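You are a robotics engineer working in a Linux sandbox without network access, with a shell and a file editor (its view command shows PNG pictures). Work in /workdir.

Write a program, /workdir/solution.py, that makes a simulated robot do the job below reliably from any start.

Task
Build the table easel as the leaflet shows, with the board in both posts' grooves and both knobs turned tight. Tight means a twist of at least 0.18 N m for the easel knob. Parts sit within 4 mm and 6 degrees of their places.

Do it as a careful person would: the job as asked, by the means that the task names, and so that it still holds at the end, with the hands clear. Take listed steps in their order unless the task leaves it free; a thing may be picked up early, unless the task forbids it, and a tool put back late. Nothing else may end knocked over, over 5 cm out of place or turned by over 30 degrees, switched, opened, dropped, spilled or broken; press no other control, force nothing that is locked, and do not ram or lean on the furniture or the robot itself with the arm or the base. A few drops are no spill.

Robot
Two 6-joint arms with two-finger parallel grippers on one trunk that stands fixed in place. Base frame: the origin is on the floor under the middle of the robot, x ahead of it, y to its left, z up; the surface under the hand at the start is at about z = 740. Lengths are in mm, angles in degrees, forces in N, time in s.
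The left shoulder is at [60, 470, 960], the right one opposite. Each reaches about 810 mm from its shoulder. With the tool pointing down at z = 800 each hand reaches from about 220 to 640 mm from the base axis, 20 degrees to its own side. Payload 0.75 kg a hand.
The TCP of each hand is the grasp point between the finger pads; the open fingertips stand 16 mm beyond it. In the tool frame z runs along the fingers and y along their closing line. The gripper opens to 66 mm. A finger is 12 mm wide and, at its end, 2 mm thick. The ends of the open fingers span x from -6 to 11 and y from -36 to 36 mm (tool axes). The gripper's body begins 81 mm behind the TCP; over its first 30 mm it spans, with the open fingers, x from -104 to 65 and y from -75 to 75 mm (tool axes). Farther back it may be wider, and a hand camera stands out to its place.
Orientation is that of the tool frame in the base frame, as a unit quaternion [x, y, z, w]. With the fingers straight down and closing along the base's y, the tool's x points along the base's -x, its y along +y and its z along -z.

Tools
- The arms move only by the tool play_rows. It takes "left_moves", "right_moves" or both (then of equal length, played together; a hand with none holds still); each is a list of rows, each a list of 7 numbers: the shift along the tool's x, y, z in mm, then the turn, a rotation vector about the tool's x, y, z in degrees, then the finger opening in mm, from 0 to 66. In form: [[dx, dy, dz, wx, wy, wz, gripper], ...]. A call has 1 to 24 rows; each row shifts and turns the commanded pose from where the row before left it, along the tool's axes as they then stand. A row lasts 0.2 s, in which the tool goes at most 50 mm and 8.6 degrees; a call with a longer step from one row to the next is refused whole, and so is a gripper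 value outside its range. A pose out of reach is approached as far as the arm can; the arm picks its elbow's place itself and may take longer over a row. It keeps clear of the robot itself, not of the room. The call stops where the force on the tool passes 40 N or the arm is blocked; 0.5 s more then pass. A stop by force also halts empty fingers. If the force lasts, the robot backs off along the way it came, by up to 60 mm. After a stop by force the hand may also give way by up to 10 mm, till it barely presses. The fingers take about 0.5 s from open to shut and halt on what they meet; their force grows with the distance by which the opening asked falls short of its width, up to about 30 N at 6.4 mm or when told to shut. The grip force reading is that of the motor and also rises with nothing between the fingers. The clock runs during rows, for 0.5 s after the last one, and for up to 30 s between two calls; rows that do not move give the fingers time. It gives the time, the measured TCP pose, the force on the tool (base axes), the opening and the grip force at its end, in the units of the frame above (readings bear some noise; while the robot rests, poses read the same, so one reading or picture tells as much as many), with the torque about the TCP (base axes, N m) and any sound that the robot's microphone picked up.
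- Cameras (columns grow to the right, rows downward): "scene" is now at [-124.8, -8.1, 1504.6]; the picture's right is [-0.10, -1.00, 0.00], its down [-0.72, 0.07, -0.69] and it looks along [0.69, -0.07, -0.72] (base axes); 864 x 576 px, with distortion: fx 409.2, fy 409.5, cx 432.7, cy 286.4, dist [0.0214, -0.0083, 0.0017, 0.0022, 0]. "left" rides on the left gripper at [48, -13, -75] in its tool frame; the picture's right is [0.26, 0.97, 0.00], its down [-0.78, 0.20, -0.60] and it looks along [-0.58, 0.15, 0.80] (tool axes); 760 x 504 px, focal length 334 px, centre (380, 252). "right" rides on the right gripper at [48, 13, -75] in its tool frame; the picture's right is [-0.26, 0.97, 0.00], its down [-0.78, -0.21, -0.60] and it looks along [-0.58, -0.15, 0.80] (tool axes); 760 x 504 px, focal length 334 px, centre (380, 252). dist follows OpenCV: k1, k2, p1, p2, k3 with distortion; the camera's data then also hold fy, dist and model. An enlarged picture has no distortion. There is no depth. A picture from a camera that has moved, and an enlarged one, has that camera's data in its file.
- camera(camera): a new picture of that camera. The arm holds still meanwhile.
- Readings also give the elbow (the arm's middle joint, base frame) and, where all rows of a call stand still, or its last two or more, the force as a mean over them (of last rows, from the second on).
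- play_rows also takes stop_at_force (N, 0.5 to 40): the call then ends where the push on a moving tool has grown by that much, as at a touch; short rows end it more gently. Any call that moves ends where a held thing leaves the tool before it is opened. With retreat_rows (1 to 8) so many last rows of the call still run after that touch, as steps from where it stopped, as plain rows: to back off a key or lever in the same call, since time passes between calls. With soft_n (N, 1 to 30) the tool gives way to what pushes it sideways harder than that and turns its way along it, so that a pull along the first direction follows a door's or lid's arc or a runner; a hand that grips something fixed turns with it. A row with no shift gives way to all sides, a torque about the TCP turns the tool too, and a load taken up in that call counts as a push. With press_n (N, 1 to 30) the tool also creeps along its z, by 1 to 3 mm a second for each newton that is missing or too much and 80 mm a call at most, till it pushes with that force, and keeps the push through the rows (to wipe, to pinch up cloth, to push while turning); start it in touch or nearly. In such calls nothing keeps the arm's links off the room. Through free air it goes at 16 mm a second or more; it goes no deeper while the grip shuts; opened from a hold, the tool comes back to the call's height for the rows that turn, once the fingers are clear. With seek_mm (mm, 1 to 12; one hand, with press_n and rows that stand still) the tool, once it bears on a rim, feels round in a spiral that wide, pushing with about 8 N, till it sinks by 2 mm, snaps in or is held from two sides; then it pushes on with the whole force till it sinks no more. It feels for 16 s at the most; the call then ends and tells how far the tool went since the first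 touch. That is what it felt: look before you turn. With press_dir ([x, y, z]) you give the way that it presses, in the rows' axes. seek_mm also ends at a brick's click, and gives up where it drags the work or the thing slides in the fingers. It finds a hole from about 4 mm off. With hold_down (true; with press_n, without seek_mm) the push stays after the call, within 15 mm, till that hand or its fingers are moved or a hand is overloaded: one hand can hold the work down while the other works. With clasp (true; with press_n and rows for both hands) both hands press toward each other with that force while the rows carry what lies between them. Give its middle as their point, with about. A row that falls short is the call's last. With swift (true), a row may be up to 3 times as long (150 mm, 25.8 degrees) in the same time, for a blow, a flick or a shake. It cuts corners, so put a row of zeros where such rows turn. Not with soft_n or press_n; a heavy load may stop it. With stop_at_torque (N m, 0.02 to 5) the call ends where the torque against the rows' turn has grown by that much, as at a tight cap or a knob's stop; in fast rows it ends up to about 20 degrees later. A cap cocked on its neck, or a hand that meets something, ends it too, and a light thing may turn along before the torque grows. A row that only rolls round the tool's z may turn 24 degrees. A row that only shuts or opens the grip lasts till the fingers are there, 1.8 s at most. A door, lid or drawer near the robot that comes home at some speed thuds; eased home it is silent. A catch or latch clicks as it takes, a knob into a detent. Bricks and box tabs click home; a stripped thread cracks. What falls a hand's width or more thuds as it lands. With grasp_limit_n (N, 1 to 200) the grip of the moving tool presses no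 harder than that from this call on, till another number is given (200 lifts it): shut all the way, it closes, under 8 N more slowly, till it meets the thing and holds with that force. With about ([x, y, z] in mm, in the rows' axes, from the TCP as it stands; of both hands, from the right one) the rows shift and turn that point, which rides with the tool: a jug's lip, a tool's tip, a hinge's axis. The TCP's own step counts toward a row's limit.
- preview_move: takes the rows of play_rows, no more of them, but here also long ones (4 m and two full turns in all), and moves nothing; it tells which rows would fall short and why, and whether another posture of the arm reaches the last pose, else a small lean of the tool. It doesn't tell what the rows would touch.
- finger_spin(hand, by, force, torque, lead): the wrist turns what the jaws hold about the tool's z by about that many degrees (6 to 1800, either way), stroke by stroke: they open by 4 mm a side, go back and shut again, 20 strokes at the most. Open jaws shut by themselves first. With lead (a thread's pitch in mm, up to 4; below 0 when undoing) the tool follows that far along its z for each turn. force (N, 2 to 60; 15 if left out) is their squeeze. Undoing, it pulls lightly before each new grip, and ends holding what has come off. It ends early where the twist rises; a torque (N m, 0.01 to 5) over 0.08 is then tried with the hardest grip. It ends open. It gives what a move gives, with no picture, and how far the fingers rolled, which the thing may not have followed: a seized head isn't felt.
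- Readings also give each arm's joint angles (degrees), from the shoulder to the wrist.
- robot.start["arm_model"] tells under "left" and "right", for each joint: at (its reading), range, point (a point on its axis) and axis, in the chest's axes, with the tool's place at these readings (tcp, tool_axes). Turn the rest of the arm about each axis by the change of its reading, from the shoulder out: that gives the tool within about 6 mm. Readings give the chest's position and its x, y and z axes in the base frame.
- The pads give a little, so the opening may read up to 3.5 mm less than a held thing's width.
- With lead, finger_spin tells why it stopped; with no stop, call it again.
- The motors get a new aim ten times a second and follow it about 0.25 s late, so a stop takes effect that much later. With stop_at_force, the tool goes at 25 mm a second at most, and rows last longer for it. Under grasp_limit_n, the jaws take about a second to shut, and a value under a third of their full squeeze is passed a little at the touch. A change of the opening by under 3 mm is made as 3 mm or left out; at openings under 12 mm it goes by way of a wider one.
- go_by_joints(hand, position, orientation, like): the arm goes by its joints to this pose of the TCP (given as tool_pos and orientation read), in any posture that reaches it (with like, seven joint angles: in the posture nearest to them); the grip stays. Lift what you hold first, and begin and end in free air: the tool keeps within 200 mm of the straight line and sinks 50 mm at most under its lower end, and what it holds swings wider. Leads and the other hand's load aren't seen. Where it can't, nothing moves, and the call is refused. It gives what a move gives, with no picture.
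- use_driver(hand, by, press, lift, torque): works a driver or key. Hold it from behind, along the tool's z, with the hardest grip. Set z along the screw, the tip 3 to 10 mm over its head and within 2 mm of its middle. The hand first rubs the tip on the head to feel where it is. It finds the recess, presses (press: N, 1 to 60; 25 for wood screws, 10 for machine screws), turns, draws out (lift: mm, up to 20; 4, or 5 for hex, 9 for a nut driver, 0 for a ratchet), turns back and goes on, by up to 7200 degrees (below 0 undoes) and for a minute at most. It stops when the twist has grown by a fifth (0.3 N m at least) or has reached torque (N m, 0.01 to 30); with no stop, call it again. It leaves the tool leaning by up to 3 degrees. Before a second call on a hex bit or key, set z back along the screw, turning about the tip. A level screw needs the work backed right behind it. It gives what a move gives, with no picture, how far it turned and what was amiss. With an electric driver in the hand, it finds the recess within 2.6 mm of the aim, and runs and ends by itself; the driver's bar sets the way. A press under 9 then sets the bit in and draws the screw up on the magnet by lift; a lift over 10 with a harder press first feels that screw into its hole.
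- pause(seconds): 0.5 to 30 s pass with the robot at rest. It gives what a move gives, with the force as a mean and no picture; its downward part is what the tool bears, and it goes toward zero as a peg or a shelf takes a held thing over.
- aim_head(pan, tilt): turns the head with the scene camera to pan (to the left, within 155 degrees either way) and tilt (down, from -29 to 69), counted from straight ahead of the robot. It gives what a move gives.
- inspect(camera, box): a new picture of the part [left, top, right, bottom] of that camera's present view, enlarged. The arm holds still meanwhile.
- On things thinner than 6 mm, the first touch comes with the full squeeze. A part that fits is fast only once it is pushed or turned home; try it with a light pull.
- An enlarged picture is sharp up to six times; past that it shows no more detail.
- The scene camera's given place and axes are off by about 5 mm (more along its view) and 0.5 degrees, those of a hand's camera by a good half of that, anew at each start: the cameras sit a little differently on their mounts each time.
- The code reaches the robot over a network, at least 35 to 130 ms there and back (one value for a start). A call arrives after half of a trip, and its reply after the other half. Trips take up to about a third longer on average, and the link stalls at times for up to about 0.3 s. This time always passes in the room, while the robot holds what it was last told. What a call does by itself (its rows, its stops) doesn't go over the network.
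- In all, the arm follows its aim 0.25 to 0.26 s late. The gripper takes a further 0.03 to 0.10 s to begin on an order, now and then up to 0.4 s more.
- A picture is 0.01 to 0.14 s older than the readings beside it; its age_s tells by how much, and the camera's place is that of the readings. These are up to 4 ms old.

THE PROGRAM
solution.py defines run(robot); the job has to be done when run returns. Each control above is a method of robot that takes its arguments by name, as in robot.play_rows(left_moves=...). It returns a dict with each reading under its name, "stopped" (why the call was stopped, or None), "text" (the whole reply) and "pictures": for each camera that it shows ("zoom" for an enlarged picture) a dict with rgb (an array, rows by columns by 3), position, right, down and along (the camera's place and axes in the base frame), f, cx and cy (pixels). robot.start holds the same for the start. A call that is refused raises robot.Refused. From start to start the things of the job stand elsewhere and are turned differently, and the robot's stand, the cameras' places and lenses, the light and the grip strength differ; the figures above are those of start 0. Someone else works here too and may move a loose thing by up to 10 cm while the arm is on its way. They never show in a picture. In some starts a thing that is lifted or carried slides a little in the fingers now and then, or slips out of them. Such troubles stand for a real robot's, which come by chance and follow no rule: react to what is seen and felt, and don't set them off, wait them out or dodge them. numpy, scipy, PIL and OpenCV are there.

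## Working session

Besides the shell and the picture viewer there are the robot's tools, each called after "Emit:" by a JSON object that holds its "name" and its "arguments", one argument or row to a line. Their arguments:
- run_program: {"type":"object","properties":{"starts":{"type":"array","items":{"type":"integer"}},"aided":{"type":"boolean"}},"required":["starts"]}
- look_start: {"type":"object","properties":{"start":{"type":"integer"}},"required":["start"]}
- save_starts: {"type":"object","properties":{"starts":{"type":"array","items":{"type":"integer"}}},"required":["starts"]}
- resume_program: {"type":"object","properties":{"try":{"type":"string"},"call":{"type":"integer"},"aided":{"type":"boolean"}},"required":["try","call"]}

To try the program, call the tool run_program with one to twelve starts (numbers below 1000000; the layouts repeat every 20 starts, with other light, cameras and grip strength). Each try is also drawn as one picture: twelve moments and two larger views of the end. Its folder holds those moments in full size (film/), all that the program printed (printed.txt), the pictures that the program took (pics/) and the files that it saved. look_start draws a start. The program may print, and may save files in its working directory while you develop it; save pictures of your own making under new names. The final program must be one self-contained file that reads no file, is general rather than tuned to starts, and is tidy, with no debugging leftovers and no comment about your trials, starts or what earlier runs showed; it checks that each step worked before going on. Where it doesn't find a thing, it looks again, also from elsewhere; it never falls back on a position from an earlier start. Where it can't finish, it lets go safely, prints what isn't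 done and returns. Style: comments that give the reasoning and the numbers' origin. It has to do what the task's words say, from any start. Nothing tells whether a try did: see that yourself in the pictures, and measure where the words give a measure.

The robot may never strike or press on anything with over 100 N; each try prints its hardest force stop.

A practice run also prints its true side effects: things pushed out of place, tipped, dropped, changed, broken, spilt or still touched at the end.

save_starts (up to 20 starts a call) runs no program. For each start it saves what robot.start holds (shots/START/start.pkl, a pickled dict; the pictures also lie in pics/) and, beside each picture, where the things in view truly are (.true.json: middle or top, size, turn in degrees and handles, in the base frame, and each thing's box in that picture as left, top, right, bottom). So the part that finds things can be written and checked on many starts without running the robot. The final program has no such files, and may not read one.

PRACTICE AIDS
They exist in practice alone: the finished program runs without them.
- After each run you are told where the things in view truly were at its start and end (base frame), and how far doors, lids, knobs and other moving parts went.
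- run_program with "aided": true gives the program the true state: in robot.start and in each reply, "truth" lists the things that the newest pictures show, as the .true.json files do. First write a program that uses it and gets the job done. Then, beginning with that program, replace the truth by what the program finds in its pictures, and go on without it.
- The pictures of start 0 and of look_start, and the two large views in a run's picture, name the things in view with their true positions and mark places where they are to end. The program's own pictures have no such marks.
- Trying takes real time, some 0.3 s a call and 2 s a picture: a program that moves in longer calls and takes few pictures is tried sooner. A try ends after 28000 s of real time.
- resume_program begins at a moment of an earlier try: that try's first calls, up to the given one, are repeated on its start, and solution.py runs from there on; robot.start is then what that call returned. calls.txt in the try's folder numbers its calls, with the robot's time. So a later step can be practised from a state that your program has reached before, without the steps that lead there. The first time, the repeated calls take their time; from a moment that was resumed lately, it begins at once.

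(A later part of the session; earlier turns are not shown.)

```bash
cd /workdir; cat src/70_plan.py
```

```text
# ---------------------------------------------------------------------------
# Planning: room to move, ways between postures, and the choice of hand and grasp.
# ---------------------------------------------------------------------------

STANDOFF = 40.0     # from here the fingers go straight in
HOVER = 14.0        # a part is first held this far over the rim that it is to enter
SPIN_STANDOFF = 28.0        # over the knobs the arms have little height to spare
STROKE = 155.0      # the wrist rolls from this far back to this far on
TIGHT = 1.0         # the least clearance that a plan may have
# A square foot has 0.5 mm of play in its hole, less than the arm can be aimed to. Tilted, its lowest corner dips
# into the hole from 3 mm off, is drawn into the hole's corner, and stays there while the part is set upright.
# Each step: mm along the diagonal past the hole's corner, mm over the rim, share of the tilt.
CORNER_FIRST = ((-5, 5, 1), (-5, 2, 1), (-5, -2.8, 1), (5, -2.8, 1), (5, -5, 0.55), (5, -7.5, 0.2), (2, -12, 0))
FEET = dict(post=(11, 11, 0), fork=(17, 6, 0))
# The play of a part in its place, as shifts and turns along the base's axes. A post leans by the play of its foot
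# over the socket's depth, and takes board, rail and knobs along. Heights have a mm more for the pictures' errors.
PLAY = dict(fork=(0.6, 0.6, 1, 3, 3, 2), post=(0.6, 0.6, 1.3, 2.2, 2.2, 2.5), roll=(3, 2, 1.3, 180, 0.6, 1),
            board=(2, 1.5, 1.3, 2.2, 0.6, 0.8), rail=(6, 6, 1.3, 2.5, 0.6, 3), knob=(6, 6, 1.3, 4, 4, 180),
            cup=(1, 1, 1.3, 1.5, 1.5, 180))
# The turns about its own axes after which a part lies just as well.
SPINS = dict(fork=turns(Z, 2), post=turns(Z, 4), rail=turns(X, 2), cup=turns(Z, 16), knob=turns(Z, 12))
# The table, and the robot's own platform, which ends 115 mm ahead of the shoulders.
FURNITURE = Body("furniture", block_shape(cuboid((150, 900), (-900, 900), (TABLE - 60, TABLE)),
                                          cuboid((-300, 175), (-620, 620), (TABLE, 836))))
WALL_SHAPE = block_shape(cuboid((0, 300), (-700, 700), (TABLE, TABLE + 290)))


def clearance(movers, obstacles, enough=30.0):
    """The least distance between two lists of (shape, pose), or `enough` if that is less."""
    least = enough
    for shape, where in movers:
        centre = apply(where, shape.middle)
        for other, there in obstacles:
            if np.linalg.norm(centre - apply(there, other.middle)) > shape.radius + other.radius + least:
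                continue
            relative = inverse(there) @ where
            for a, b, t in ((shape, other, relative), (other, shape, inverse(relative))):
                points, near = apply(t, a.skin), apply(t, a.middle)
                for solid in b.solids:
                    if solid.distance(near) < a.radius + least:
                        least = min(least, solid.distance(points).min())
    return least


def hand_at(arm, tool, opening):
    return [(arm.tool.shape, tool)] + [(f.shape, tool @ shift(0, s * opening / 2)) for f, s in zip(arm.fingers, (-1, 1))]


def limbs_at(arm, q):
    return [(limb.shape, where) for limb, where in zip(arm.limbs, arm.limb_poses(q))]


def strain(q):
    """What speaks against a posture: a straight elbow or wrist, where small moves take large turns,
    and joints near their stops."""
    to_stop = np.minimum(q - JOINT_LOW, JOINT_HIGH - q).min()
    return 12 * ramp(q[2], 50, 20) ** 2 + 14 * ramp(abs(q[4]), 28, 6) ** 2 + 6 * ramp(to_stop, 20, 3) + abs(q[3]) / 45


def pinches(kind):
    """Where a part may be gripped: (point, closing axis, width, what speaks against it), in its own axes."""
    if kind == "fork":
        return ([((0, 0, z), X, 34, abs(z - 46) / 5) for z in (12, 26, 38, 46, 54)]
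                + [((0, 0, z), Y, 12, 1 + abs(z - 42) / 5) for z in (34, 42)])
    if kind == "post":      # near the middle its weight twists it least; the top is for a hand from above
        return [((0, 0, z), axis, 22, max((z - 95) / 25, (100 - z) / 8) + against)
                for z in (65, 100, 112, 124, 136, 148, 160) for axis, against in ((Y, 0), (X, 1))]
    if kind == "rail":
        return [((x, 0, 0), axis, width, abs(x) / 6) for x in (-40, -15, 0, 15, 40) for axis, width in ((Y, 24), (Z, 12))]
    if kind == "roll":
        return [((0, 0, z), t[:3, 0], 42, abs(z) / 4) for z in (-30, -12, 0, 12, 30) for t in turns(Z, 24)[:12]]
    if kind == "cup":
        return [((0, 0, z), t[:3, 0], 44, abs(z - 38) / 8) for z in (38, 44) for t in turns(Z, 16)[:8]]
    if kind == "knob":
        return [((0, 0, KNOB_GRIP), t[:3, 1], 33, 0) for t in turns(Z, 12)[:6]]


class Grasp:
    """The tool's pose in a part's frame, with the fingers closing along `axis` on `point`."""

    def __init__(self, point, axis, approach, width, cost=0.0, spare=14, leeway=2.0):
        self.local = frame(approach, np.cross(axis, approach), point) @ shift(*-PINCH)
        self.point, self.axis, self.width, self.cost = np.array(point, float), axis, width, cost
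        self.opening, self.leeway = min(width + spare, 66), leeway
        self.standoff, self.extra_rise = STANDOFF, 0

    def holds(self, opening):
        """The pads give by 3.5 mm at most."""
        return opening > max(1.0, self.width - 4.5)

    def fits(self, opening):
        """Wider than this, the fingers have caught something else too. `leeway` is for a part taken askew."""
        return self.holds(opening) and opening < self.width + self.leeway

    def approach(self, where):
        """The tool's poses from the standoff to the grasp on a part at this pose."""
        return [where @ self.local @ shift(0, 0, -back) for back in (self.standoff, STANDOFF / 2, 0)]


class Scoop(Grasp):
    """The board lies on ribs, and the hand is too wide to take it level. So the hand, wide open and sloping
    as little as it can, slides its lower finger under a long edge. That finger lifts the edge as it closes."""
    BITE = 18.0       # of the board between the fingers: at a slope of 30 degrees that fills the gap under it

    def __init__(self, edge, offset, skew, side, slope):
        inward = turn(Y, skew)[:3, :3] @ (-edge * Z)
        self.rim = np.array([offset, 0, edge * BOARD_HEIGHT / 2])
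        super().__init__(self.rim + inward * (self.BITE - FINGER_TIP + PINCH[2]), side * Y, inward, 4,
                         abs(offset) / 6 + abs(skew) / 10 + (slope - 22) / 1.5, spare=62, leeway=8)
        self.edge, self.slope = edge, slope
        self.extra_rise = BOARD_HEIGHT * np.sin(np.radians(slope)) - self.opening / 2

    def approach(self, where):
        """Down to the floor before the edge, and in under it."""
        out, rim = where[:3, 2] * self.edge, apply(where, self.rim)
        tool = turn(np.cross(out, Z), self.slope, rim) @ where @ self.local
        # The board is 4 mm thick, and at the bite the finger's face has fallen back by 1.5 mm.
        under = shift(0, 0, -1.5) @ tool @ shift(0, np.sign(tool[2, 1]) * (self.opening / 2 + 1.5))
        before = shift(*(self.BITE + 8) * out) @ under
        return [shift(0, 0, STANDOFF) @ before, before, under]


def grasps(kind, where, spare=14):
    """The grasps with the fingers closing as level as can be, and not from below, on a part at this pose.
    The fingers open by `spare` mm more than it is wide. On a thin part they are raised to keep 1.5 mm off the floor."""
    if kind == "board":
        return [Scoop(*choice) for choice in
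                itertools.product((-1, 1), range(-28, 29, 14), range(-45, 46, 9), (-1, 1), (24, 27, 30, 33, 37))]
    found = []
    up = where[2, :3]
    floor = (SHAPES[kind].corners @ up).min()
    level = max(0.14, min(abs(axis @ up) for _, axis, _, _ in pinches(kind)) + 0.02)
    for point, axis, width, cost in pinches(kind):
        if abs(axis @ up) < level:
            steepest = -unit(up - axis * (axis @ up))
            for tilt, side in itertools.product(range(-90, 91, 5 if kind == "fork" else 10), (-1, 1)):
                approach = turn(axis, tilt)[:3, :3] @ steepest
                below = (FINGER_TIP - PINCH[2]) * np.cos(np.radians(tilt)) + 5 * abs(np.sin(np.radians(tilt)))
                lift = max(0, floor + 1.5 + below - up @ point)
                found.append(Grasp(point + lift * up, side * axis, approach, width, cost + lift / 3 + abs(tilt) / 40,
                                   min(spare, 12) if kind == "fork" else spare))
                # A post taken end-on reaches deep into the hand, which has to start from beyond it.
                x, _, z = apply(inverse(found[-1].local), SHAPES[kind].skin).T
                found[-1].standoff = max(STANDOFF, FINGER_TIP + 12 - z[np.abs(x - PINCH[0]) < 22].min(initial=0))
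    return found


def spin_pose(knob, x):
    """The tool's pose for spinning a knob. The pads' middle lies 3.5 mm off the wrist's axis; 1.5 mm of that
    are granted to them, lest they squeeze the knob out, and the soft arm follows the wobble."""
    return frame(-Z, x, apply(knob.pose, (0, 0, KNOB_GRIP))) @ shift(-1.5, 0, -PINCH[2])


class Goal:
    """A place for a part: its pose in `parent`, how far it slides in from above, the points that go in first,
    the turns that leave it the same, and the goals `under` it."""

    def __init__(self, title, kind, parent, local, depth, tips=((0, 0, 0),), alike=(np.eye(4),), under=()):
        self.title, self.kind, self.parent, self.local = title, kind, parent, local
        self.depth, self.alike, self.under = depth, alike, under
        self.tips = np.array(tips, float)
        self.hover = depth + (STUD_LENGTH + 8 if kind == "board" else HOVER)     # the board comes in over the studs
        self.bite = min(3, depth / 2)       # so deep in, a part has surely passed the rim
        self.seated, self.tight, self.turns = None, kind != "knob", 0.0

    @property
    def part(self):
        """What has been seen to sit here."""
        return self.seated if self.seated and self.seated.seat is self and not self.seated.guesses else None

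    @property
    def done(self):
        return bool(self.part and self.tight)

    def supports(self):
        return [goal.part for goal in self.under if goal.part] or [self.parent]

    def bounds(self, where):
        """For a part near this pose: its place in the base's frame, and its play. A knob may be anywhere on its thread."""
        play = np.array(PLAY[self.kind], float)
        thread = THREAD_LENGTH * np.eye(6)[2] * (self.kind == "knob" and self.depth > 0)
        return inverse(self.parent.pose) @ self.nearest(where), -play - thread, play

    def pivot(self, anchor):
        return apply(inverse(anchor) @ self.local, self.tips.mean(0))

    def met_by(self, part, base):
        anchor, low, high = self.bounds(part.pose)
        step = difference(inverse(base.pose) @ part.pose, anchor, self.pivot(anchor))
        return np.all((step > low - 1) & (step < high + 1))

    def seat(self, part, base):
        part.attach(base)
        part.seat, part.bounds, self.seated = self, self.bounds(part.pose), part
        part.allow(0.25, 0.3, self.pivot(part.bounds[0]))
        part.confine()
        for tip in self.tips_of(part.pose) if self.kind in ("rail", "knob") and self.depth else ():
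            post = min(self.parent.posts(), key=lambda post: np.linalg.norm(middle(post) - tip), default=None)
            if post:
                part.ties.append((apply(inverse(part.pose), tip), post, apply(inverse(post.pose), tip) * Z))
                post.loosen(0, 1)

    def resting(self, where):
        """The pose that a part takes when it is let go near `where`."""
        return self.nearest(where)

    def poses(self):
        place = self.parent.pose @ self.local
        return [place @ same for same in self.alike]

    def nearest(self, where):
        """The pose here that is most like `where`; a round part keeps its spin."""
        end = max(self.poses(), key=lambda end: np.sum(end[:3, :3] * where[:3, :3]))
        return end @ turn(Z, rotvec(inverse(end) @ where)[2]) if self.kind in ("roll", "cup", "knob") else end

    def marks(self):
        """Where the tips belong."""
        return apply(self.parent.pose @ self.local, self.tips)

    def tips_of(self, where):
        """Where they are on a part at this pose."""
        return apply(where @ inverse(self.nearest(where)), self.marks())

    def miss(self, where):
        return self.tips_of(where) - self.marks()


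class Berth(Goal):
    """A spot where a part is put down for the time being. Let go there, it sinks into the pose `rest`."""

    def __init__(self, kind, where, rest=None, alike=(np.eye(4),)):
        super().__init__("tray", kind, FURNITURE, where, 0, [SHAPES[kind].middle], alike)
        self.rest = rest

    def supports(self):
        return []

    def seat(self, part, base):
        part.lay()

    def resting(self, where):
        return self.nearest(where) if self.rest is None else self.rest


Taking = namedtuple("Taking", "cost arm grasp posture room")       # `room` is worked out only when it is called
Plan = namedtuple("Plan", "cost arm part grasp start goal end arrival")


class Planner:
    def __init__(self, room):
        self.room = room
        self.lot = np.random.default_rng(0)
        self.whim = 0.0     # how much chance adds to a plan's cost, so that what failed isn't just repeated

    def obstacles(self, arm, without=()):
        """Beyond the trays stands the leaflet, 265 mm high; a wall there keeps the hands off it."""
        far = max((corners(tray)[:, 0].max() for tray in self.room.all("tray")), default=WORK_AREA[1][0] - 150)
        wall = (WALL_SHAPE, shift(far + 15))
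        others = [body for other in self.room.arms if other is not arm for body in other.bodies]
        return [wall] + placed(body for body in self.room.things + others + [FURNITURE] if body not in without)

    def ways(self, goals):
        """Ways to a posture for each of some arms, in the order in which they go. One may bar the other's way,
        so both orders are tried; as a rule the hand nearer the robot has to come first and leave last."""
        arms = sorted(goals, key=lambda arm: arm.model(goals[arm])[0, 3] - arm.tool.pose[0, 3])
        for order in itertools.permutations(arms):
            ways = []
            with contextlib.suppress(Trouble):
                for arm in order:
                    ways.append((arm, self.way(arm, goals[arm], [(other, way[-1]) for other, way in ways])))
                return ways
        raise Trouble(f"no free way for the {' and '.join(arm.hand for arm in arms)} arm")

    def way(self, arm, goal, moved=()):
        """Postures through which the arm gets to `goal` by its joints. Where it can't go straight, it is
        raised at the shoulder or folded at the elbow on the way; failing that, detours are drawn by lot.
        The way keeps 25 mm from everything. Its ends have less, and it leaves them as steeply as it can.
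        `moved` lists the other arm and its posture, if that arm goes first."""
< truncated lines 280-310 >
...un for run in (arm.trace(run, q) for run in runs) if run]

        lifts = [size * np.array(way) for size in (7, 14, 24, 36) for way in ((0, -1, 0, 0, 1, 0), (0, -1.3, 0.8, 0, 0.5, 0))]
        detours = []
        for out, back in itertools.product(escapes(arm.q), escapes(goal)):
            a, b = [arm.q, *out][-1], [goal, *back][-1]
            middles = [[]] + [vias for lift in lifts for vias in ([a + lift], [b + lift], [a + lift, b + lift])]
            middles += [[a + u, (a + b) / 2 + lifts[-1] + self.lot.normal(0, (15, 10, 15, 30, 25, 30)), b + v]
                        for u, v in self.lot.choice(lifts, (8, 2))]
            detours += [[arm.q, *out, *vias, *back, goal] for vias in middles]
        detours.sort(key=lambda path: np.abs(np.diff(path, axis=0)).sum() + 25 * len(path))
        for paths in (detours[:80], detours[80:]):
            for steepness, path in itertools.product(((8, 0.5), (25, 0.25), (120, 0.25)), paths):
                if all(free(a, b, *steepness) for a, b in zip(path, path[1:])):
                    return path[1:]
        raise Trouble(f"no free way for the {arm.hand} arm")

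    def reach(self, arm, tools):
        """The least strain with which the arm goes through these poses, and its posture at the first."""
        best = (np.inf, None)
        for q in arm.postures(tools[0], 4):
            path = arm.trace(tools, q, 4)
            if path and np.abs(np.diff(path, axis=0)).max() < 45:
                best = min(best, (max(map(strain, path)), q), key=lambda b: b[0])
        return best

    def room_for(self, arm, q, tools, opening, obstacles):
        """Clearance of the hand on a run of poses. The fingertips are well known and may come nearer."""
        least, path = np.inf, arm.trace(tools, q)
        if path is None:
            return -np.inf
        for tool, q in zip(tools, path):
            hand = hand_at(arm, tool, opening)
            least = min(least, clearance(hand[:1] + limbs_at(arm, q), obstacles, 14) - 4, clearance(hand[1:], obstacles, 8) + 2)
            if least < TIGHT - 3:
                break
        return least

    def unseen(self, arm, tool, points):
        """The share of these points that lie outside the picture of the hand's camera."""
        x, y, z = apply(inverse(tool @ arm.camera.local), points).T
        return np.mean((np.abs(x) > 1.05 * z) | (np.abs(y) > 0.7 * z))

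    def screened(self, arm, tool, opening, points):
        """The share of the room round these points that the hand hides from the head's camera."""
        around = np.vstack([point + extrude(circle(8, count=6), 0, 8) for point in points])
        return hidden(around, self.room.whole.pose[:3, 3], hand_at(arm, tool, opening)).mean()

    def over(self, arm, goal, tool):
        """The tool's pose that holds a part over its place. A board that has swung in the fingers
        may put that out of reach; it then leans toward the robot about its lower edge."""
        above = shift(0, 0, goal.hover) @ tool
        if goal.kind != "board" or not goal.depth or not arm.held:
            return above
        edge = goal.parent.pose[:3, 0], goal.marks().mean(0) + goal.hover * Z
        leaning = {lean: turn(edge[0], lean, edge[1]) @ above for lean in (0, 5, 10)}
        return leaning[min(leaning, key=lambda lean: lean + min(map(strain, arm.postures(leaning[lean], 4)), default=np.inf))]

    def setting(self, arm, goal, grasp, tool):
        """The tool's poses from over the goal down to it and back off it."""
        heights = (goal.depth + 6, goal.depth / 2) if goal.kind == "board" else (goal.depth / 2,)
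        return [self.over(arm, goal, tool), *[shift(0, 0, height) @ tool for height in heights], tool,
                tool @ shift(0, 0, -grasp.standoff / 2), tool @ shift(0, 0, -grasp.standoff)]

    def retreat(self, arm, far):
        """The roomiest way to back the open fingers off what they held: along them, rising more or less."""
        here, obstacles, options = arm.tool.pose, self.obstacles(arm), []
        for back, up in itertools.product((far, 0.6 * far, 0.25 * far), (0, 12, 25, 45)):
            tools = [shift(0, 0, up * share) @ here @ shift(0, 0, -back * share) for share in (0.3, 0.6, 1)]
            if back + up >= 0.6 * far and arm.trace(tools, arm.q, 2):
                least = np.mean([self.room_for(arm, arm.q, [tool], arm.opening, obstacles) for tool in tools])
                options.append((min(least, 5) + (back - up / 3) / 15, tools[-1]))
        return max(options, key=lambda option: option[0], default=(0, here))[1]

    def leaning(self, arm, goal, signs, tilt):
        """The tool's poses that bring a square foot into its hole by one corner, and that corner in the tool's axes."""
        rim = shift(0, 0, goal.depth) @ goal.nearest(arm.held.pose)
        corner, out = apply(rim, np.multiply(FEET[goal.kind], signs)), rim[:3, :3] @ unit(signs)
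        upright = rim @ inverse(arm.held.local)
        return ([shift(*along * out + up * Z) @ turn(np.cross(Z, out), share * tilt, corner) @ upright
                 for along, up, share in CORNER_FIRST], apply(inverse(upright), corner))

    def leanings(self, arm, goal):
        """The corners and tilts that the arm has reach and room for, the easiest first."""
        found, obstacles = [], self.obstacles(arm, [arm.held])
        for signs in itertools.product((-1, 1), (-1, 1), [0]) if goal.kind in FEET and goal.depth else ():
            for tilt in (20, 14):
                tools = self.leaning(arm, goal, signs, tilt)[0]
                path = arm.trace(tools, arm.q, 3)
                if path and self.room_for(arm, arm.q, tools, arm.opening, obstacles) > TIGHT:
                    found.append((max(map(strain, path)) + np.abs(path[0] - arm.q).max() / 8 - tilt, signs, tilt))
                    break
        return [choice[1:] for choice in sorted(found)]

    def takings(self, part, start, rise, options):
        """Those of these grasps with which a hand can take a part from the pose `start` and lift it so far."""
        found = []
        for arm, grasp in itertools.product(self.room.arms, options):
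            tools = grasp.approach(start)
            tools.append(shift(0, 0, rise + grasp.extra_rise) @ tools[-1])
            cost, q = self.reach(arm, tools)
            if q is not None:
                room = functools.cache(functools.partial(self.room_to_take, arm, q, tools, grasp, part))
                found.append(Taking(grasp.cost + cost, arm, grasp, q, room))
        return found

    def room_to_take(self, arm, q, tools, grasp, part):
        """The fingers have to pass the part itself too, and a tray's rim mustn't lie between them and it."""
        obstacles = self.obstacles(arm, [part])
        if clearance(hand_at(arm, grasp.local, grasp.opening), [(part.shape, np.eye(4))]) < 2.5:
            return -np.inf
        shut = [] if isinstance(grasp, Scoop) else hand_at(arm, tools[2], grasp.width + 2)[1:]
        return min(self.room_for(arm, q, tools, grasp.opening, obstacles), clearance(shut, obstacles, 8) + 2)

    def transfer(self, part, takings, goal):
        """The best plan to bring a part to a goal after one of these takings."""
        plans, tried, held = [], {}, bool(self.room.holder(part))
        for taking, end in itertools.product(takings, goal.poses()):
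            arm, tool = taking.arm, end @ taking.grasp.local
            if tool[2, 2] < 0.1 + 0.3 * held:
                key = arm, (tool.round(1) + 0).tobytes()    # on a round part many grasps and turns come to the same
                if key not in tried:
                    cost, q = self.reach(arm, self.setting(arm, goal, taking.grasp, tool))
                    tried[key] = cost + 4 * self.unseen(arm, tool, goal.marks()), q
                cost, q = tried[key]
                if q is not None:
                    cost += taking.cost + self.whim * self.lot.random()
                    plans.append((Plan(cost, arm, part, taking.grasp, taking.posture, goal, end, q), taking))
        best = None
        needed = TIGHT - 3 * held       # once the part is in the hand, the margins may be used up
        for plan, taking in sorted(plans, key=lambda pair: pair[0].cost):
            if best and plan.cost >= best.cost:
                break
            arm, grasp = plan.arm, plan.grasp
            least, tool = taking.room(), plan.end @ grasp.local
            if least > needed:
                tools = self.setting(arm, goal, grasp, tool)
                least = min(least, self.room_for(arm, plan.arrival, tools, grasp.opening, self.obstacles(arm, [part])))
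            if least > needed:
                screened = self.screened(arm, shift(0, 0, goal.depth + 6) @ tool, grasp.width, goal.marks() + goal.depth * Z)
                plan = plan._replace(cost=plan.cost + 6 * ramp(least, 8, TIGHT) ** 2 + 3 * screened)
                best = min(best or plan, plan, key=lambda plan: plan.cost)
        return best

    def delivery(self, arm, goal):
        """The plan for a part as it now lies in the hand."""
        arm.grasp.local = inverse(arm.held.local)
        return self.transfer(arm.held, [Taking(0, arm, arm.grasp, arm.q, lambda: np.inf)], goal)

    def berths(self, part, lying=False):
        """Free spots on the trays, the nearest first and 100 mm apart, where a part can rest as it was delivered,
        or a round one `lying` on its side, turned in any way. The board needs its ribs, and the roll its cradle."""
        if part.name not in SPINS:
            return []
        others = placed(thing for thing in self.room.things if thing is not part)
        rest = resting(part.shape, turn(Y, 90) if lying else RESTS[part.name][0][1][0])
        headings = turns(Z, 8) if lying or part.name not in ("cup", "knob") else [np.eye(4)]
        spots = [tray.pose @ shift(x, y, TRAY_FLOOR - TABLE) for tray in self.room.all("tray")
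                 for x in range(-120, 121, 30) for y in range(-90, 91, 30)]
        spots.sort(key=lambda spot: gap(spot, part.pose)[0])
        found = []
        for spin in headings:
            taken = []
            for where in (spot @ spin @ rest for spot in spots):
                if (all(gap(where, other)[0] > 100 for other in taken)
                        and clearance([(part.shape, shift(0, 0, 13) @ where)], others, 13) > 12):
                    taken.append(where)
            found += taken[:4]
        found.sort(key=lambda where: gap(where, part.pose, part.shape.middle)[0])
        return [Berth(part.name, where, alike=SPINS[part.name]) for where in found]

    def spinning(self, knob):
        """The arm that best reaches a knob from straight above, and its posture there with the wrist wound back."""
        options = []
        for arm in self.room.arms:
            tools = [shift(0, 0, up) @ spin_pose(knob, -X) for up in (SPIN_STANDOFF, 0)]
            cost, q = self.reach(arm, tools)
            if q is not None:
                options.append((cost, arm, np.r_[q[:5], -STROKE]))
        if not options:
            raise Trouble("no hand reaches the knob from above")
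        return min(options, key=lambda option: option[0])[1:]

    def wall_run(self, arm, wall, path, within, back):
        """The tool's poses that hold a wall of the base along its path, after and before one 40 mm off it.
        The hand leans `back` from the posts by about so many degrees, and further to keep its wrist `within` so many
        mm of the shoulder: freely along the wall, since the pads pivot on it, and a little across it, since they taper."""
        along, across = np.radians(list(itertools.product(range(-50, 51, 2), range(-10, 11, 2)))).T
        leaning = unit(np.outer(np.tan(along), np.cross(wall.axis, Z)) + np.outer(np.tan(across), wall.axis) - Z)
        tools, liked = [], np.radians(back) * np.cross(wall.axis, Z)[1]
        for where in path:
            spot, ways = apply(where, wall.point), leaning @ where[:3, :3].T
            far = np.linalg.norm(spot - (WRIST_TO_TCP + PINCH[2]) * ways - shoulder(arm.side), axis=1) - within
            way = ways[np.argmin(np.maximum(far, 0) ** 2 + (60 * (along - liked)) ** 2 + (150 * across) ** 2)]
            tools.append(frame(way, np.cross(where[:3, :3] @ wall.axis, way), spot) @ shift(*-PINCH))
        return [tools[0] @ shift(0, 0, -STANDOFF), *tools, tools[-1] @ shift(0, 0, -STANDOFF)]

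    def drag(self, base, path):
        """For each arm a grasp on the wall between a cup's recess and the base's edge, and its poses and
        postures along the path; None if the hands can't both follow it. Where they come and go,
        each arm needs more room beside the other than while both hold on."""
        pairs, load = [], [part for part in self.room.things if part.parent is base]
        for sides in ((-1, 1), (1, -1)):
            choices = [[], []]
            for arm, side, options in zip(self.room.arms, sides, choices):
                obstacles = self.obstacles(arm, [base, *load])
                walls = (((side * 114.5, CUP_Y, -8), X, 21), ((side * CUP_X, -80.5, -8), Y, 11))
                for (point, axis, width), flip, within, back in itertools.product(
                        walls, (-1, 1), (575, 540, 480), (0, 20, 35) if load else [0]):
                    wall = Grasp(point, flip * axis, -Z, width, leeway=8)
                    tools = self.wall_run(arm, wall, path, within, back)
                    cost, q = self.reach(arm, tools)
                    if q is None:
                        continue
                    postures = arm.trace(tools, q)
                    loads = [[(part.shape, where @ part.local) for part in load] for where in (path[0], *path, path[-1])]
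                    if all(self.room_for(arm, q, [tool], wall.opening, obstacles + more) > TIGHT
                           for q, tool, more in zip(postures, tools, loads)):
                        cost += 4 * max(1 + tool[2, 2] for tool in tools) + self.whim * self.lot.random()
                        options.append((cost, wall, tools, postures))
            pairs += itertools.product(*choices)
        best, last = (np.inf, None), len(path) + 1
        for pair in sorted(pairs, key=lambda pair: pair[0][0] + pair[1][0]):
            cost, least = pair[0][0] + pair[1][0], 30
            for k in (0, last, *range(1, last, 2)):
                if least > 8 and cost + (30 - least) / 4 < best[0]:
                    hands = [hand_at(arm, tools[k], wall.opening) + limbs_at(arm, postures[k])
                             for arm, (_, wall, tools, postures) in zip(self.room.arms, pair)]
                    more = 16 * (k in (0, last))
                    least = clearance(*hands, least + more) - more
            if least > 8 and cost + (30 - least) / 4 < best[0]:
                best = (cost + (30 - least) / 4, [option[1:] for option in pair])
        note("drag", len(path), round(best[0], 1), [(o[0].point, o[2][0].round(), o[2][-1].round()) for o in best[1] or []])
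        return best[1]
```

```bash
cd /workdir; ps aux | grep -v grep | grep python | head; ls -la dev/o1.txt; sed -n 276,312p src/70_plan.py; cat dev/ck.py
```

```text
-rw-r--r-- 1 agent agent 0 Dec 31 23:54 dev/o1.txt
        """Postures through which the arm gets to `goal` by its joints. Where it can't go straight, it is
        raised at the shoulder or folded at the elbow on the way; failing that, detours are drawn by lot.
        The way keeps 25 mm from everything. Its ends have less, and it leaves them as steeply as it can.
        `moved` lists the other arm and its posture, if that arm goes first."""
        obstacles = self.obstacles(arm, [arm.held, *(body for other, _ in moved for body in other.bodies)])
        for other, q in moved:
            obstacles += hand_at(other, other.model(q), other.opening) + limbs_at(other, q)
        outposts = np.r_[[PINCH], apply(arm.held.local, arm.held.shape.corners) if arm.held else np.zeros((0, 3))]

        def room_at(q):
            tool = arm.model(q)
            load = [(arm.held.shape, tool @ arm.held.local)] if arm.held else []
            return clearance(hand_at(arm, tool, arm.opening) + limbs_at(arm, q) + load, obstacles, 25)

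        ends = [(apply(arm.model(q), outposts), room_at(q)) for q in (arm.q, goal)]
        known = {}

        def free(a, b, slack, slope):
            count = int(np.abs(b - a) @ (10, 10, 8, 5, 6, 3) / 22) + 2     # mm that the hand goes for a degree
            for share in sorted(np.arange(1, count + 1) / count, key=lambda s: abs(s - 0.5)):
                q = a + (b - a) * share
                if q.tobytes() not in known:
                    inside = np.all((q > JOINT_LOW) & (q < JOINT_HIGH))
                    known[q.tobytes()] = room_at(q) if inside else -np.inf, apply(arm.model(q), outposts)
                room, points = known[q.tobytes()]
                if all(room < min(25, at_end - 1.5 + slope * max(0, np.linalg.norm(points - end, axis=1).max() - slack))
                       for end, at_end in ends):
                    return False
            return True

        def escapes(q):
            """Straight up, and straight back along the fingers and then up."""
            tool = arm.model(q)
            runs = [[shift(0, 0, 70) @ tool], [shift(0, 0, 15) @ tool @ shift(0, 0, -60)]]
            return [[]] + [run for run in (arm.trace(run, q) for run in runs) if run]

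        lifts = [size * np.array(way) for size in (7, 14, 24, 36) for way in ((0, -1, 0, 0, 1, 0), (0, -1.3, 0.8, 0, 0.5, 0))]
exec(open('/workdir/dev/lib.py').read())
import time
note=print
checkpoint=trace_fit=lambda *a:None
class _R: pass
def load(run,n):
    d='/workdir/runs/'+run; r=_R(); r.start=readlog(d)[0][2]; B=Builder(r); R=B.room
    f=sorted((int(os.path.basename(p)[2:-4]),p) for p in glob.glob(d+'/ck*.pkl')); c=pickle.load(open([p for k,p in f if k<=n][-1],'rb')); R.head.local=c['head']
    for a,s in zip(R.arms,c['arms']):
        a.camera.local=s.pop('cam'); a.__dict__.update(s); a.update_bodies()
    R.things=[Body(n,SHAPES[n],l) for n,l,*_ in c['things']]
    for t,(n,l,p,play,pivot) in zip(R.things,c['things']): t.parent=None if p is None else R.things[p]; t.play=t.doubt=play; t.pivot=pivot
    p=loadpic(sorted(glob.glob(d+'/pics/*_scene.png'))[1][:-4]); R.whole=View(p,R.head,stated_pose(p)); B.list_goals()
    for t in R.things:
        if not t.parent: t.lay()
    for g,k,tight in zip(B.goals,c['goals'],c.get('tight',[1]*11)):
        if k is not None: g.seat(R.things[k],B.base); g.tight=tight
    return B
```

```bash
cd /workdir; cat src/80_skills.py
```

```text
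# ---------------------------------------------------------------------------
# Skills: taking a part, setting it into its place, and moving the base.
# ---------------------------------------------------------------------------

GRIP_FORCE = dict(roll=16, cup=9)      # paper and thin plastic; all else takes the full squeeze
PUSH_FORCE = dict(post=8, fork=8, rail=6, knob=4, board=4, roll=3, cup=3)
# The task asks for 0.18 N m. The rest covers the reading's noise and the share of friction that grows with the load;
# the pads would slip from about 0.35 N m on.
TIGHT_TWIST = 0.26


class Hands:
    def __init__(self, room):
        self.room, self.planner = room, Planner(room)

    # -- through free air

    def go(self, arm, q, wary=False):
        """`wary`: makes sure before the last leg that the base, with all that stands in it, is still where it was."""
        *vias, last = self.planner.way(arm, q)
        for via in vias:
            arm.jump(via)
        if wary and not self.room.stands(self.room.base, [self.room.scene_view(corners(self.room.base))]):
            raise Trouble("the base has moved")
        arm.jump(last)

    def go_to(self, arm, tool, near):
        q = arm.posture(tool, near, 1.0)
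        if q is None:
            raise Trouble(f"the {arm.hand} arm doesn't reach")
        self.go(arm, q, wary=True)

    def home(self, arm):
        """Beside the table's corner, clear of the other arm and of the scene camera's view."""
        return arm.postures(frame(-Z, -X, (250, 520 * arm.side, 1050)))[0]

    def follow(self, ways):
        for arm, way in ways:
            for q in way:
                arm.jump(q)

    def park(self, *arms):
        self.follow(self.planner.ways({arm: self.home(arm) for arm in arms if np.abs(arm.q - self.home(arm)).max() > 8}))

    def calibrate(self, arm):
        """Looks at the things on the table with the wrist bent and rolled in several ways, from so high
        that the readings' errors do no harm. Where a picture doesn't match, the head looks what has moved."""
        matched = 0
        for tilt, swing, roll in ((0, 0, 0), (35, -50, 0), (35, 20, 60), (25, 70, -60)):
            target = middle(self.room.base) + (0, 120 * arm.side, 0)
            rotation = turn(Z, -35 * arm.side + swing * arm.side) @ turn(Y, -tilt) @ frame(-Z, -X) @ turn(Z, roll)
            sight = (rotation @ arm.camera.local)[:3, 2]
            tool = shift(*target - 220 * unit(sight * (1, 1, 0)) * (1 + sight[2])) @ shift(0, 0, 210) @ rotation
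            if found := arm.postures(tool, 5):
                self.go(arm, min(found, key=strain))
                try:
                    self.room.look([arm])
                    matched += 1
                except Trouble:
                    note("   no match")
                    self.park(arm)
                    self.room.review()
        self.park(arm)
        if matched < 2:
            raise Trouble(f"the {arm.hand} hand's pictures don't match the head's")

    def look_around(self):
        """What the head doesn't see may lie behind something. The hands' cameras look from above it all."""
        room = self.room
        for arm in room.arms:
            for x, y, swing in ((330, 90, -60), (480, 170, -50), (330, 330, 0), (520, 380, 0), (400, 560, 40)):
                found = arm.postures(shift(x, y * arm.side, 1080) @ turn(Z, swing * arm.side) @ turn(Y, -25) @ frame(-Z, -X), 5)
                if found and room.missing() and not arm.held:
                    self.go(arm, min(found, key=strain))
                    view = room.hand_view(arm)
                    room.complete(view, lambda points: view)
            self.park(arm)

    # -- taking

    def grip(self, plan):
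        """Looks from the standoff and from halfway, since the part may have been moved, and closes on it."""
        arm, part, grasp = plan.arm, plan.part, plan.grasp
        arm.grasp = grasp
        arm.set_grip(grasp.opening)
        self.go_to(arm, grasp.approach(part.pose)[0], plan.start)
        part.loosen((2, 2, 0.5), (0.3, 0.3, 1.5))
        for step in (1, 2):
            self.verify(arm, part, step == 1)
            tools = grasp.approach(part.pose)
            arm.move(tools[step], pace=4, free=step == 1)
        if not isinstance(grasp, Scoop):
            arm.settle(tools[2], [PINCH], 1.3, 2)
        note("at grasp", difference(arm.tool.pose, tools[2]))
        self.close(arm, grasp, part)

    def verify(self, arm, part, twins=True):
        """Looks at a part from close by. A plan no longer holds if it has left its bounds or is the wrong way round."""
        views = self.room.look([arm], [corners(part)], [part])
        if twins and self.room.turned_over(part, views, 20) or not part.bounds:
            raise Trouble(f"the {part.name} lies otherwise than was thought")

    def pick(self, plan, rise):
        arm, part, grasp = plan.arm, plan.part, plan.grasp
        self.grip(plan)
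        lay = part.pose
        if isinstance(grasp, Scoop):
            part.pose = arm.tool.pose @ inverse(grasp.local)
        arm.origin = part.seat or Berth(part.name, part.pose, lay)
        part.attach(arm.tool)
        part.allow((0.4, 0.3, 0.4), (0.5, 0.5, 0.5), grasp.point)
        part.guesses, arm.held = [], part
        above = shift(0, 0, rise + grasp.extra_rise) @ arm.tool.pose
        arm.lifted = arm.posture(above, arm.q)
        arm.move(above, free=False)
        self.check_hold(arm, [corners(part)], 1.5)
        note("lifted", arm.opening, difference(part.local, inverse(grasp.local), grasp.point))

    def close(self, arm, grasp, part):
        arm.set_grip(0, GRIP_FORCE.get(part.name, 200))
        note("closed", arm.opening, grasp.width)
        if not grasp.fits(arm.opening):
            raise Trouble(f"the fingers didn't close on the {part.name}")

    def check_hold(self, arm, spots, slide, *wanted):
        """Looks how the part lies in the fingers. They keep it centred and square between them,
        but along the pads it may have slid by some `slide` mm, and swung."""
        part, grasp = arm.held, arm.grasp
        if not grasp.holds(arm.opening):
            raise Trouble(f"the {part.name} has left the fingers")
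        point, axis = apply(part.local, grasp.point), part.local[:3, :3] @ grasp.axis
        part.local = shift(0, -point[1]) @ turn(np.cross(axis, Y), angle_between(axis, Y), point) @ part.local
        # A knob is held by its middle, so it doesn't swing; and its squat outline would tell a swing poorly.
        part.loosen(slide * np.array([1, 0.3, 1]), slide * np.array([0.2, 0.2, 1] if part.name == "knob" else [0.4, 2, 0.2]))
        self.room.look([arm], spots, [part, *wanted])

    # -- setting in

    def place(self, arm, goal):
        self.carry(arm, goal)
        self.enter(arm, goal)
        self.slide_home(arm, goal)
        self.let_go(arm, goal)

    def carry(self, arm, goal):
        """To above the goal."""
        plan = self.planner.delivery(arm, goal)
        if not plan:
            raise Trouble(f"the {arm.hand} hand can't bring the {arm.held.name} there as it holds it")
        self.go_to(arm, self.planner.over(arm, goal, plan.end @ arm.grasp.local), plan.arrival)

    def tool_for(self, arm, goal, height):
        """The tool's pose that holds the part so high over its place."""
        return shift(0, 0, height) @ goal.nearest(arm.held.pose) @ inverse(arm.held.local)

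    def tips(self, arm, goal):
        """The held part's tips in the tool's axes."""
        return apply(inverse(arm.tool.pose), goal.tips_of(arm.held.pose))

    def watch(self, arm, goal, slide, aiming=True):
        """Looks at the part and its place. What it goes into has to be in sight only while `aiming`."""
        spot = np.r_[goal.tips_of(arm.held.pose), goal.marks() + goal.depth * Z]
        self.check_hold(arm, [spot], slide, *goal.supports() * aiming)
        note("   seen", goal.miss(arm.held.pose).ravel(), difference(arm.held.pose, goal.nearest(arm.held.pose))[3:])

    def height(self, arm, goal):
        return goal.miss(arm.held.pose)[:, 2].max()

    def go_over(self, arm, goal, height, free=False):
        arm.move(self.tool_for(arm, goal, height), point=self.tips(arm, goal).mean(0), pace=4, free=free)

    def press(self, arm, goal, shake):
        arm.press(self.tips(arm, goal).mean(0), np.linspace(0, PUSH_FORCE[goal.kind], 20 if shake else 10), shake)
        note("   pressed", goal.miss(arm.held.pose).ravel())

    def lean_in(self, arm, goal, signs, tilt):
        tools, corner = self.planner.leaning(arm, goal, signs, tilt)
        arm.move(tools[0], point=corner, pace=5)
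        self.watch(arm, goal, 0.5)
        tools, corner = self.planner.leaning(arm, goal, signs, tilt)
        arm.settle(tools[1], [corner], 1.2, 3)
        note("   leaning", goal.nearest(arm.held.pose)[:2, :3] @ signs, tilt, apply(arm.tool.pose, corner) - apply(tools[1], corner))
        arm.move(*tools[2:], point=corner, pace=2, free=False)

    def drop_in(self, arm, goal, aside):
        """Lines the tips up just over the rim and lowers them."""
        self.go_over(arm, goal, goal.depth + 6, True)
        self.watch(arm, goal, 0.5)
        tips = self.tips(arm, goal)
        arm.settle(shift(*aside) @ self.tool_for(arm, goal, goal.depth + 2.5), tips, 0.65, 6)
        note("   settled", goal.miss(arm.held.pose).ravel())
        if goal.depth:
            arm.nudge(shift(*aside) @ self.tool_for(arm, goal, goal.depth - 3), tips, free=False)

    def enter(self, arm, goal):
        """Gets the part started in its place. The arm is too soft to slide it about on the rim,
        so where it lands there it is lifted and lined up anew, in one way or the other by turns."""
        self.watch(arm, goal, 1.5)
        self.carry_on(arm, goal)
        leanings = self.planner.leanings(arm, goal)
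        for attempt in range(10):
            if leanings and attempt % 3 < 2:
                self.lean_in(arm, goal, *leanings[attempt // 2 % len(leanings)])
            else:       # from the fourth try on the aim wanders, in case the pictures mislead
                self.drop_in(arm, goal, turn(Z, 137 * attempt)[:3, 0] * 0.25 * max(0, attempt - 2))
            note("   pushed", attempt, goal.miss(arm.held.pose).ravel())
            if not goal.depth or self.started(arm, goal):
                return
            arm.move(shift(0, 0, goal.depth + 9 - goal.miss(arm.held.pose)[:, 2].min()) @ arm.tool.pose, pace=4, free=False)
            self.watch(arm, goal, 1)
        raise Trouble(f"the {arm.held.name} doesn't go in")

    def started(self, arm, goal):
        """Whether the part is past the rim. Halfway down a chamfer it is held up only by the joints' friction,
        so from there it is urged on toward the middle."""
        for urge in (True, True, False):
            if goal.depth - 5 < self.height(arm, goal) < goal.depth + 1.5:
                self.press(arm, goal, 0)
            if self.height(arm, goal) > goal.depth - 1.2:
                break
            self.watch(arm, goal, 0.7)
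            height, aside = self.height(arm, goal), np.abs(goal.miss(arm.held.pose)[:, :2]).max()
            if height < goal.depth - goal.bite and aside < 3:
                return True
            if not urge or height > goal.depth - 1.2 or aside > 4:
                break
            arm.nudge(self.tool_for(arm, goal, goal.depth - 8), self.tips(arm, goal), free=False)
            note("   urged", goal.miss(arm.held.pose).ravel())
        return False

    def carry_on(self, arm, goal):
        """If the part has swung in the fingers on its way, the hand needs other room than was planned."""
        def above():
            return self.planner.over(arm, goal, self.tool_for(arm, goal, 0))

        distance, angle = gap(above(), arm.tool.pose)
        if distance > 12 or angle > 4:
            self.carry(arm, goal)
            self.watch(arm, goal, 1)
        if goal.kind == "board":        # it has 2.6 mm to spare on either side between the studs
            arm.settle(shift(0, 0, -3) @ above(), self.tips(arm, goal), 1.2, 4)

    def slide_home(self, arm, goal):
        """In short pushes, so that a jam builds up little force: the arm gives a mm for each 0.75 N.
        What sticks is pressed and shaken."""
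        stalls = 0
        while stalls < 4 and (height := self.height(arm, goal)) > 1.2 + 0.4 * stalls:
            if stalls % 2:
                self.press(arm, goal, stalls)
            else:
                self.go_over(arm, goal, max(height - 22, 0) - 3)
                note("   slid", goal.miss(arm.held.pose).ravel())
            if height - self.height(arm, goal) < 2:
                stalls += 1
                self.watch(arm, goal, 1, aiming=False)
            elif goal.depth > 50:
                stalls = 0
                self.watch(arm, goal, 0.7, aiming=False)

    def open(self, arm):
        arm.relax()
        arm.set_grip(arm.grasp.opening)
        arm.held = None

    def back_off(self, arm):
        arm.move(self.planner.retreat(arm, arm.grasp.standoff), pace=5, free=False)

    def let_go(self, arm, goal):
        """The part should drop the rest of the way into its place, but may stay as it was held."""
        part, held = arm.held, arm.held.pose
        self.open(arm)
        part.pose = goal.resting(held)
        goal.seat(part, self.room.base)
        goal.turns = 0.0
        part.guesses = [part.local @ inverse(part.pose) @ held]
        part.loosen(0.8, 1.2)
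        self.back_off(arm)
        self.verify(arm, part)
        part.guesses = []
        note("END", part.name, goal.miss(part.pose).ravel(), difference(part.pose, goal.nearest(part.pose))[3:])

    def set_down(self, arm):
        """Straight down till part or hand is about to touch, or the part is as low as it lay, and let go there."""
        part, tools = arm.held, [arm.tool.pose]
        obstacles = self.planner.obstacles(arm, [part])
        lowest = apply(arm.origin.poses()[0], part.shape.corners)[:, 2].min()
        for drop in np.arange(2, corners(part)[:, 2].min() - lowest, 2):
            lower = shift(0, 0, -drop) @ tools[0]
            movers = hand_at(arm, lower, arm.grasp.opening) + [(part.shape, lower @ part.local)]
            if not arm.trace([lower], arm.q) or clearance(movers, obstacles, 2) < 0:
                break
            tools.append(lower)
        arm.move(tools[-1], free=False)
        self.let_go(arm, arm.origin)

    # -- screwing

    def tighten(self, goal):
        """Screws a knob down stroke by stroke. Turned blindly, it would seat faster than the arm can stop, so
        the last of the thread, by the count of turns or by the pictures, goes in short steps, after each of which
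        the twist is read. It counts as tight when, down on the rail, it has borne the full twist in two separate grips."""
        knob = goal.part
        arm, q = self.planner.spinning(knob)
        arm.grasp = Grasp((0, 0, KNOB_GRIP), Y, -Z, 33, spare=21)
        arm.set_grip(arm.grasp.opening)
        self.go(arm, q, wary=True)
        self.centre(arm, goal, 2)
        frictions, borne = [], 0
        for stroke in range(16):
            self.close(arm, arm.grasp, knob)
            height, wound = THREAD_LENGTH + goal.miss(knob.pose)[0, 2], arm.q[5]
            blind = 0 if borne else 360 * min(height, THREAD_LENGTH - 0.4 - goal.turns)
            twist = self.stroke(arm, blind, np.median(frictions or [0.08]), borne)
            goal.turns += (arm.q[5] - wound) / 360
            note("   spun", stroke, round(height, 1), round(twist, 2), round(arm.q[5]), arm.opening, round(goal.turns, 2))
            self.open(arm)
            borne = borne + 1 if twist > TIGHT_TWIST else 0
            if borne == 2:
                break
            if arm.q[5] > 0:
                frictions.append(-arm.roll(-STROKE - arm.q[5]))
            self.centre(arm, goal, 0.7)
        arm.move(shift(0, 0, SPIN_STANDOFF) @ arm.tool.pose, free=False)
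        self.room.look([arm], [corners(knob)], [knob])
        height = THREAD_LENGTH + goal.miss(knob.pose)[0, 2]
        note("TIGHT", borne, round(height, 1), round(goal.turns, 2), np.round(frictions, 2))
        if borne < 2 or height > 2.5:
            raise Trouble("the knob isn't tight on the rail")
        goal.tight = True

    def centre(self, arm, goal, doubt):
        """Looks at a knob and brings the open fingers round it."""
        knob = goal.part
        knob.loosen((doubt, doubt, 1), (0.3, 0.3, 15))
        self.room.look([arm], [corners(knob)], [knob])
        tool = spin_pose(knob, arm.tool.pose[:3, 0])
        if gap(tool, arm.tool.pose)[0] > 10:
            arm.move(tool, pace=4)
            return self.centre(arm, goal, 0.7) if doubt > 1 else None
        arm.settle(tool, [PINCH], 1.0, 3)

    def stroke(self, arm, blind, friction, gently):
        """Rolls on till the wrist's travel ends, the twist is enough, or the knob starts to leave the pads,
        which then close further. The twist grows by about 0.02 N m a degree once the knob has seated."""
        twist, width = 0.0, arm.opening
        while arm.q[5] < STROKE - 3 and twist <= TIGHT_TWIST and arm.opening > width - 0.8:
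            step = 2.5 if gently or twist > 0.12 else max(blind, 12)
            step = min(step, STROKE - arm.q[5])
            twist, blind = arm.roll(step, PUSH_FORCE["knob"] - 1) - friction, blind - step
            note("      rolled", round(step, 1), round(twist, 2), arm.opening)
            gently = gently and twist > 0.03
        return twist

    def shove(self, plan, way):
        """Grips a part in its place and moves it a few mm. Each try leads by 3 mm more, which is about 0.6 N."""
        arm = plan.arm
        self.grip(plan)
        target = shift(*way) @ arm.tool.pose
        for lead in range(0, 16, 3):
            if difference(target, arm.tool.pose, PINCH)[:3] @ unit(way) > 0.7:
                arm.move(shift(*lead * unit(way)) @ target, pace=2, free=False)
                note("   shoved", lead, difference(target, arm.tool.pose, PINCH)[:3])
        self.open(arm)
        self.back_off(arm)

    # -- moving the base

    def plan_drag(self, base, path):
        """As much of a path as one grasp allows that both hands can get to, that grasp, and their ways there."""
        while len(path) > 1:
            if plan := self.planner.drag(base, path):
                walls, runs, postures = zip(*plan)
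                with contextlib.suppress(Trouble):
                    return path, walls, runs, self.planner.ways({arm: run[0] for arm, run in zip(self.room.arms, postures)})
            path = path[:len(path) // 2] if plan else path[:-2]
        raise Trouble("the hands can't both reach the base")

    def drag(self, base, path):
        """Slides the base along a path, held at its two ends."""
        arms = self.room.arms
        path, walls, runs, ways = self.plan_drag(base, path)
        for arm, wall in zip(arms, walls):
            arm.grasp = wall
            arm.set_grip(wall.opening)
        self.follow(ways)
        base.loosen((2, 2, 0), (0, 0, 1))
        self.room.look(arms, [corners(base)], [base])
        if gap(base.pose, path[0])[0] > 6:
            raise Trouble("the base has moved")
        for arm, tools in zip(arms, runs):
            arm.move(base.pose @ inverse(path[0]) @ tools[1], pace=5, free=False)
        try:
            for arm, wall in zip(arms, walls):
                self.close(arm, wall, base)
            self.pull(base, path, walls, [tools[1:-1] for tools in runs])
        finally:
            for arm, wall in zip(arms, walls):
                arm.relax()
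                arm.set_grip(wall.opening)
            for arm in arms:
                arm.move(arm.tool.pose @ shift(0, 0, -STANDOFF), free=False)
            base.loosen((3, 3, 0), (0, 0, 2))
        self.room.look(arms, [corners(base)], [base])
        note("base", base.pose[:2, 3], heading(base.pose[:3, 0]), "wanted", path[-1][:2, 3], heading(path[-1][:3, 0]))

    def pull(self, base, path, walls, runs):
        """The soft joints trail under the base's friction, so each hand adds a level force that grows with
        what the base trailed, up to 8 N, and takes 1.5 N of its weight."""
        arms = self.room.arms

        def pads():
            return np.array([apply(arm.tool.pose, PINCH) for arm in arms])

        holds, forces = apply(inverse(base.pose), pads()), np.zeros((2, 3))
        for k in [*range(1, len(path)), len(path) - 1]:
            spots, moves = apply(path[k], holds), {}
            for arm, tools, spot, force in zip(arms, runs, spots, forces):
                q = arm.posture(pose(tools[k][:3, :3], spot) @ shift(*-PINCH), arm.q)
                if q is None:
                    raise Trouble("the hands can't both reach the base")
                aim = arm.aim_for(q, q - arm.q) + arm.lead(q, force + 1.5 * Z)
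                moves[arm.hand + "_moves"] = arm.rows(np.linspace(arm.aim, aim, 7)[1:])
            reply = self.room.robot.play_rows(**moves)
            for arm in arms:
                arm.read(reply)
                arm.aim = None if reply["stopped"] else arm.aim
            if not all(wall.holds(arm.opening) for arm, wall in zip(arms, walls)):
                return
            swung = turn(Z, heading(pads()[1] - pads()[0]) - heading(holds[1] - holds[0]))
            base.pose = shift(*(pads().mean(0) - apply(swung, holds.mean(0)))[:2], BASE_TOP) @ swung
            forces = 0.9 * forces + 0.2 * (spots - apply(base.pose, holds))
            forces /= np.maximum(1, np.linalg.norm(forces, axis=1, keepdims=True) / 8)
            note("   dragged", k, (pads() - spots).ravel().round(), forces[:, :2].ravel().round(1), *[np.round(reply[h + "_wrist_force"]) for h in SIDE], arms[0].opening, arms[1].opening)
            if reply["stopped"]:
                return
```

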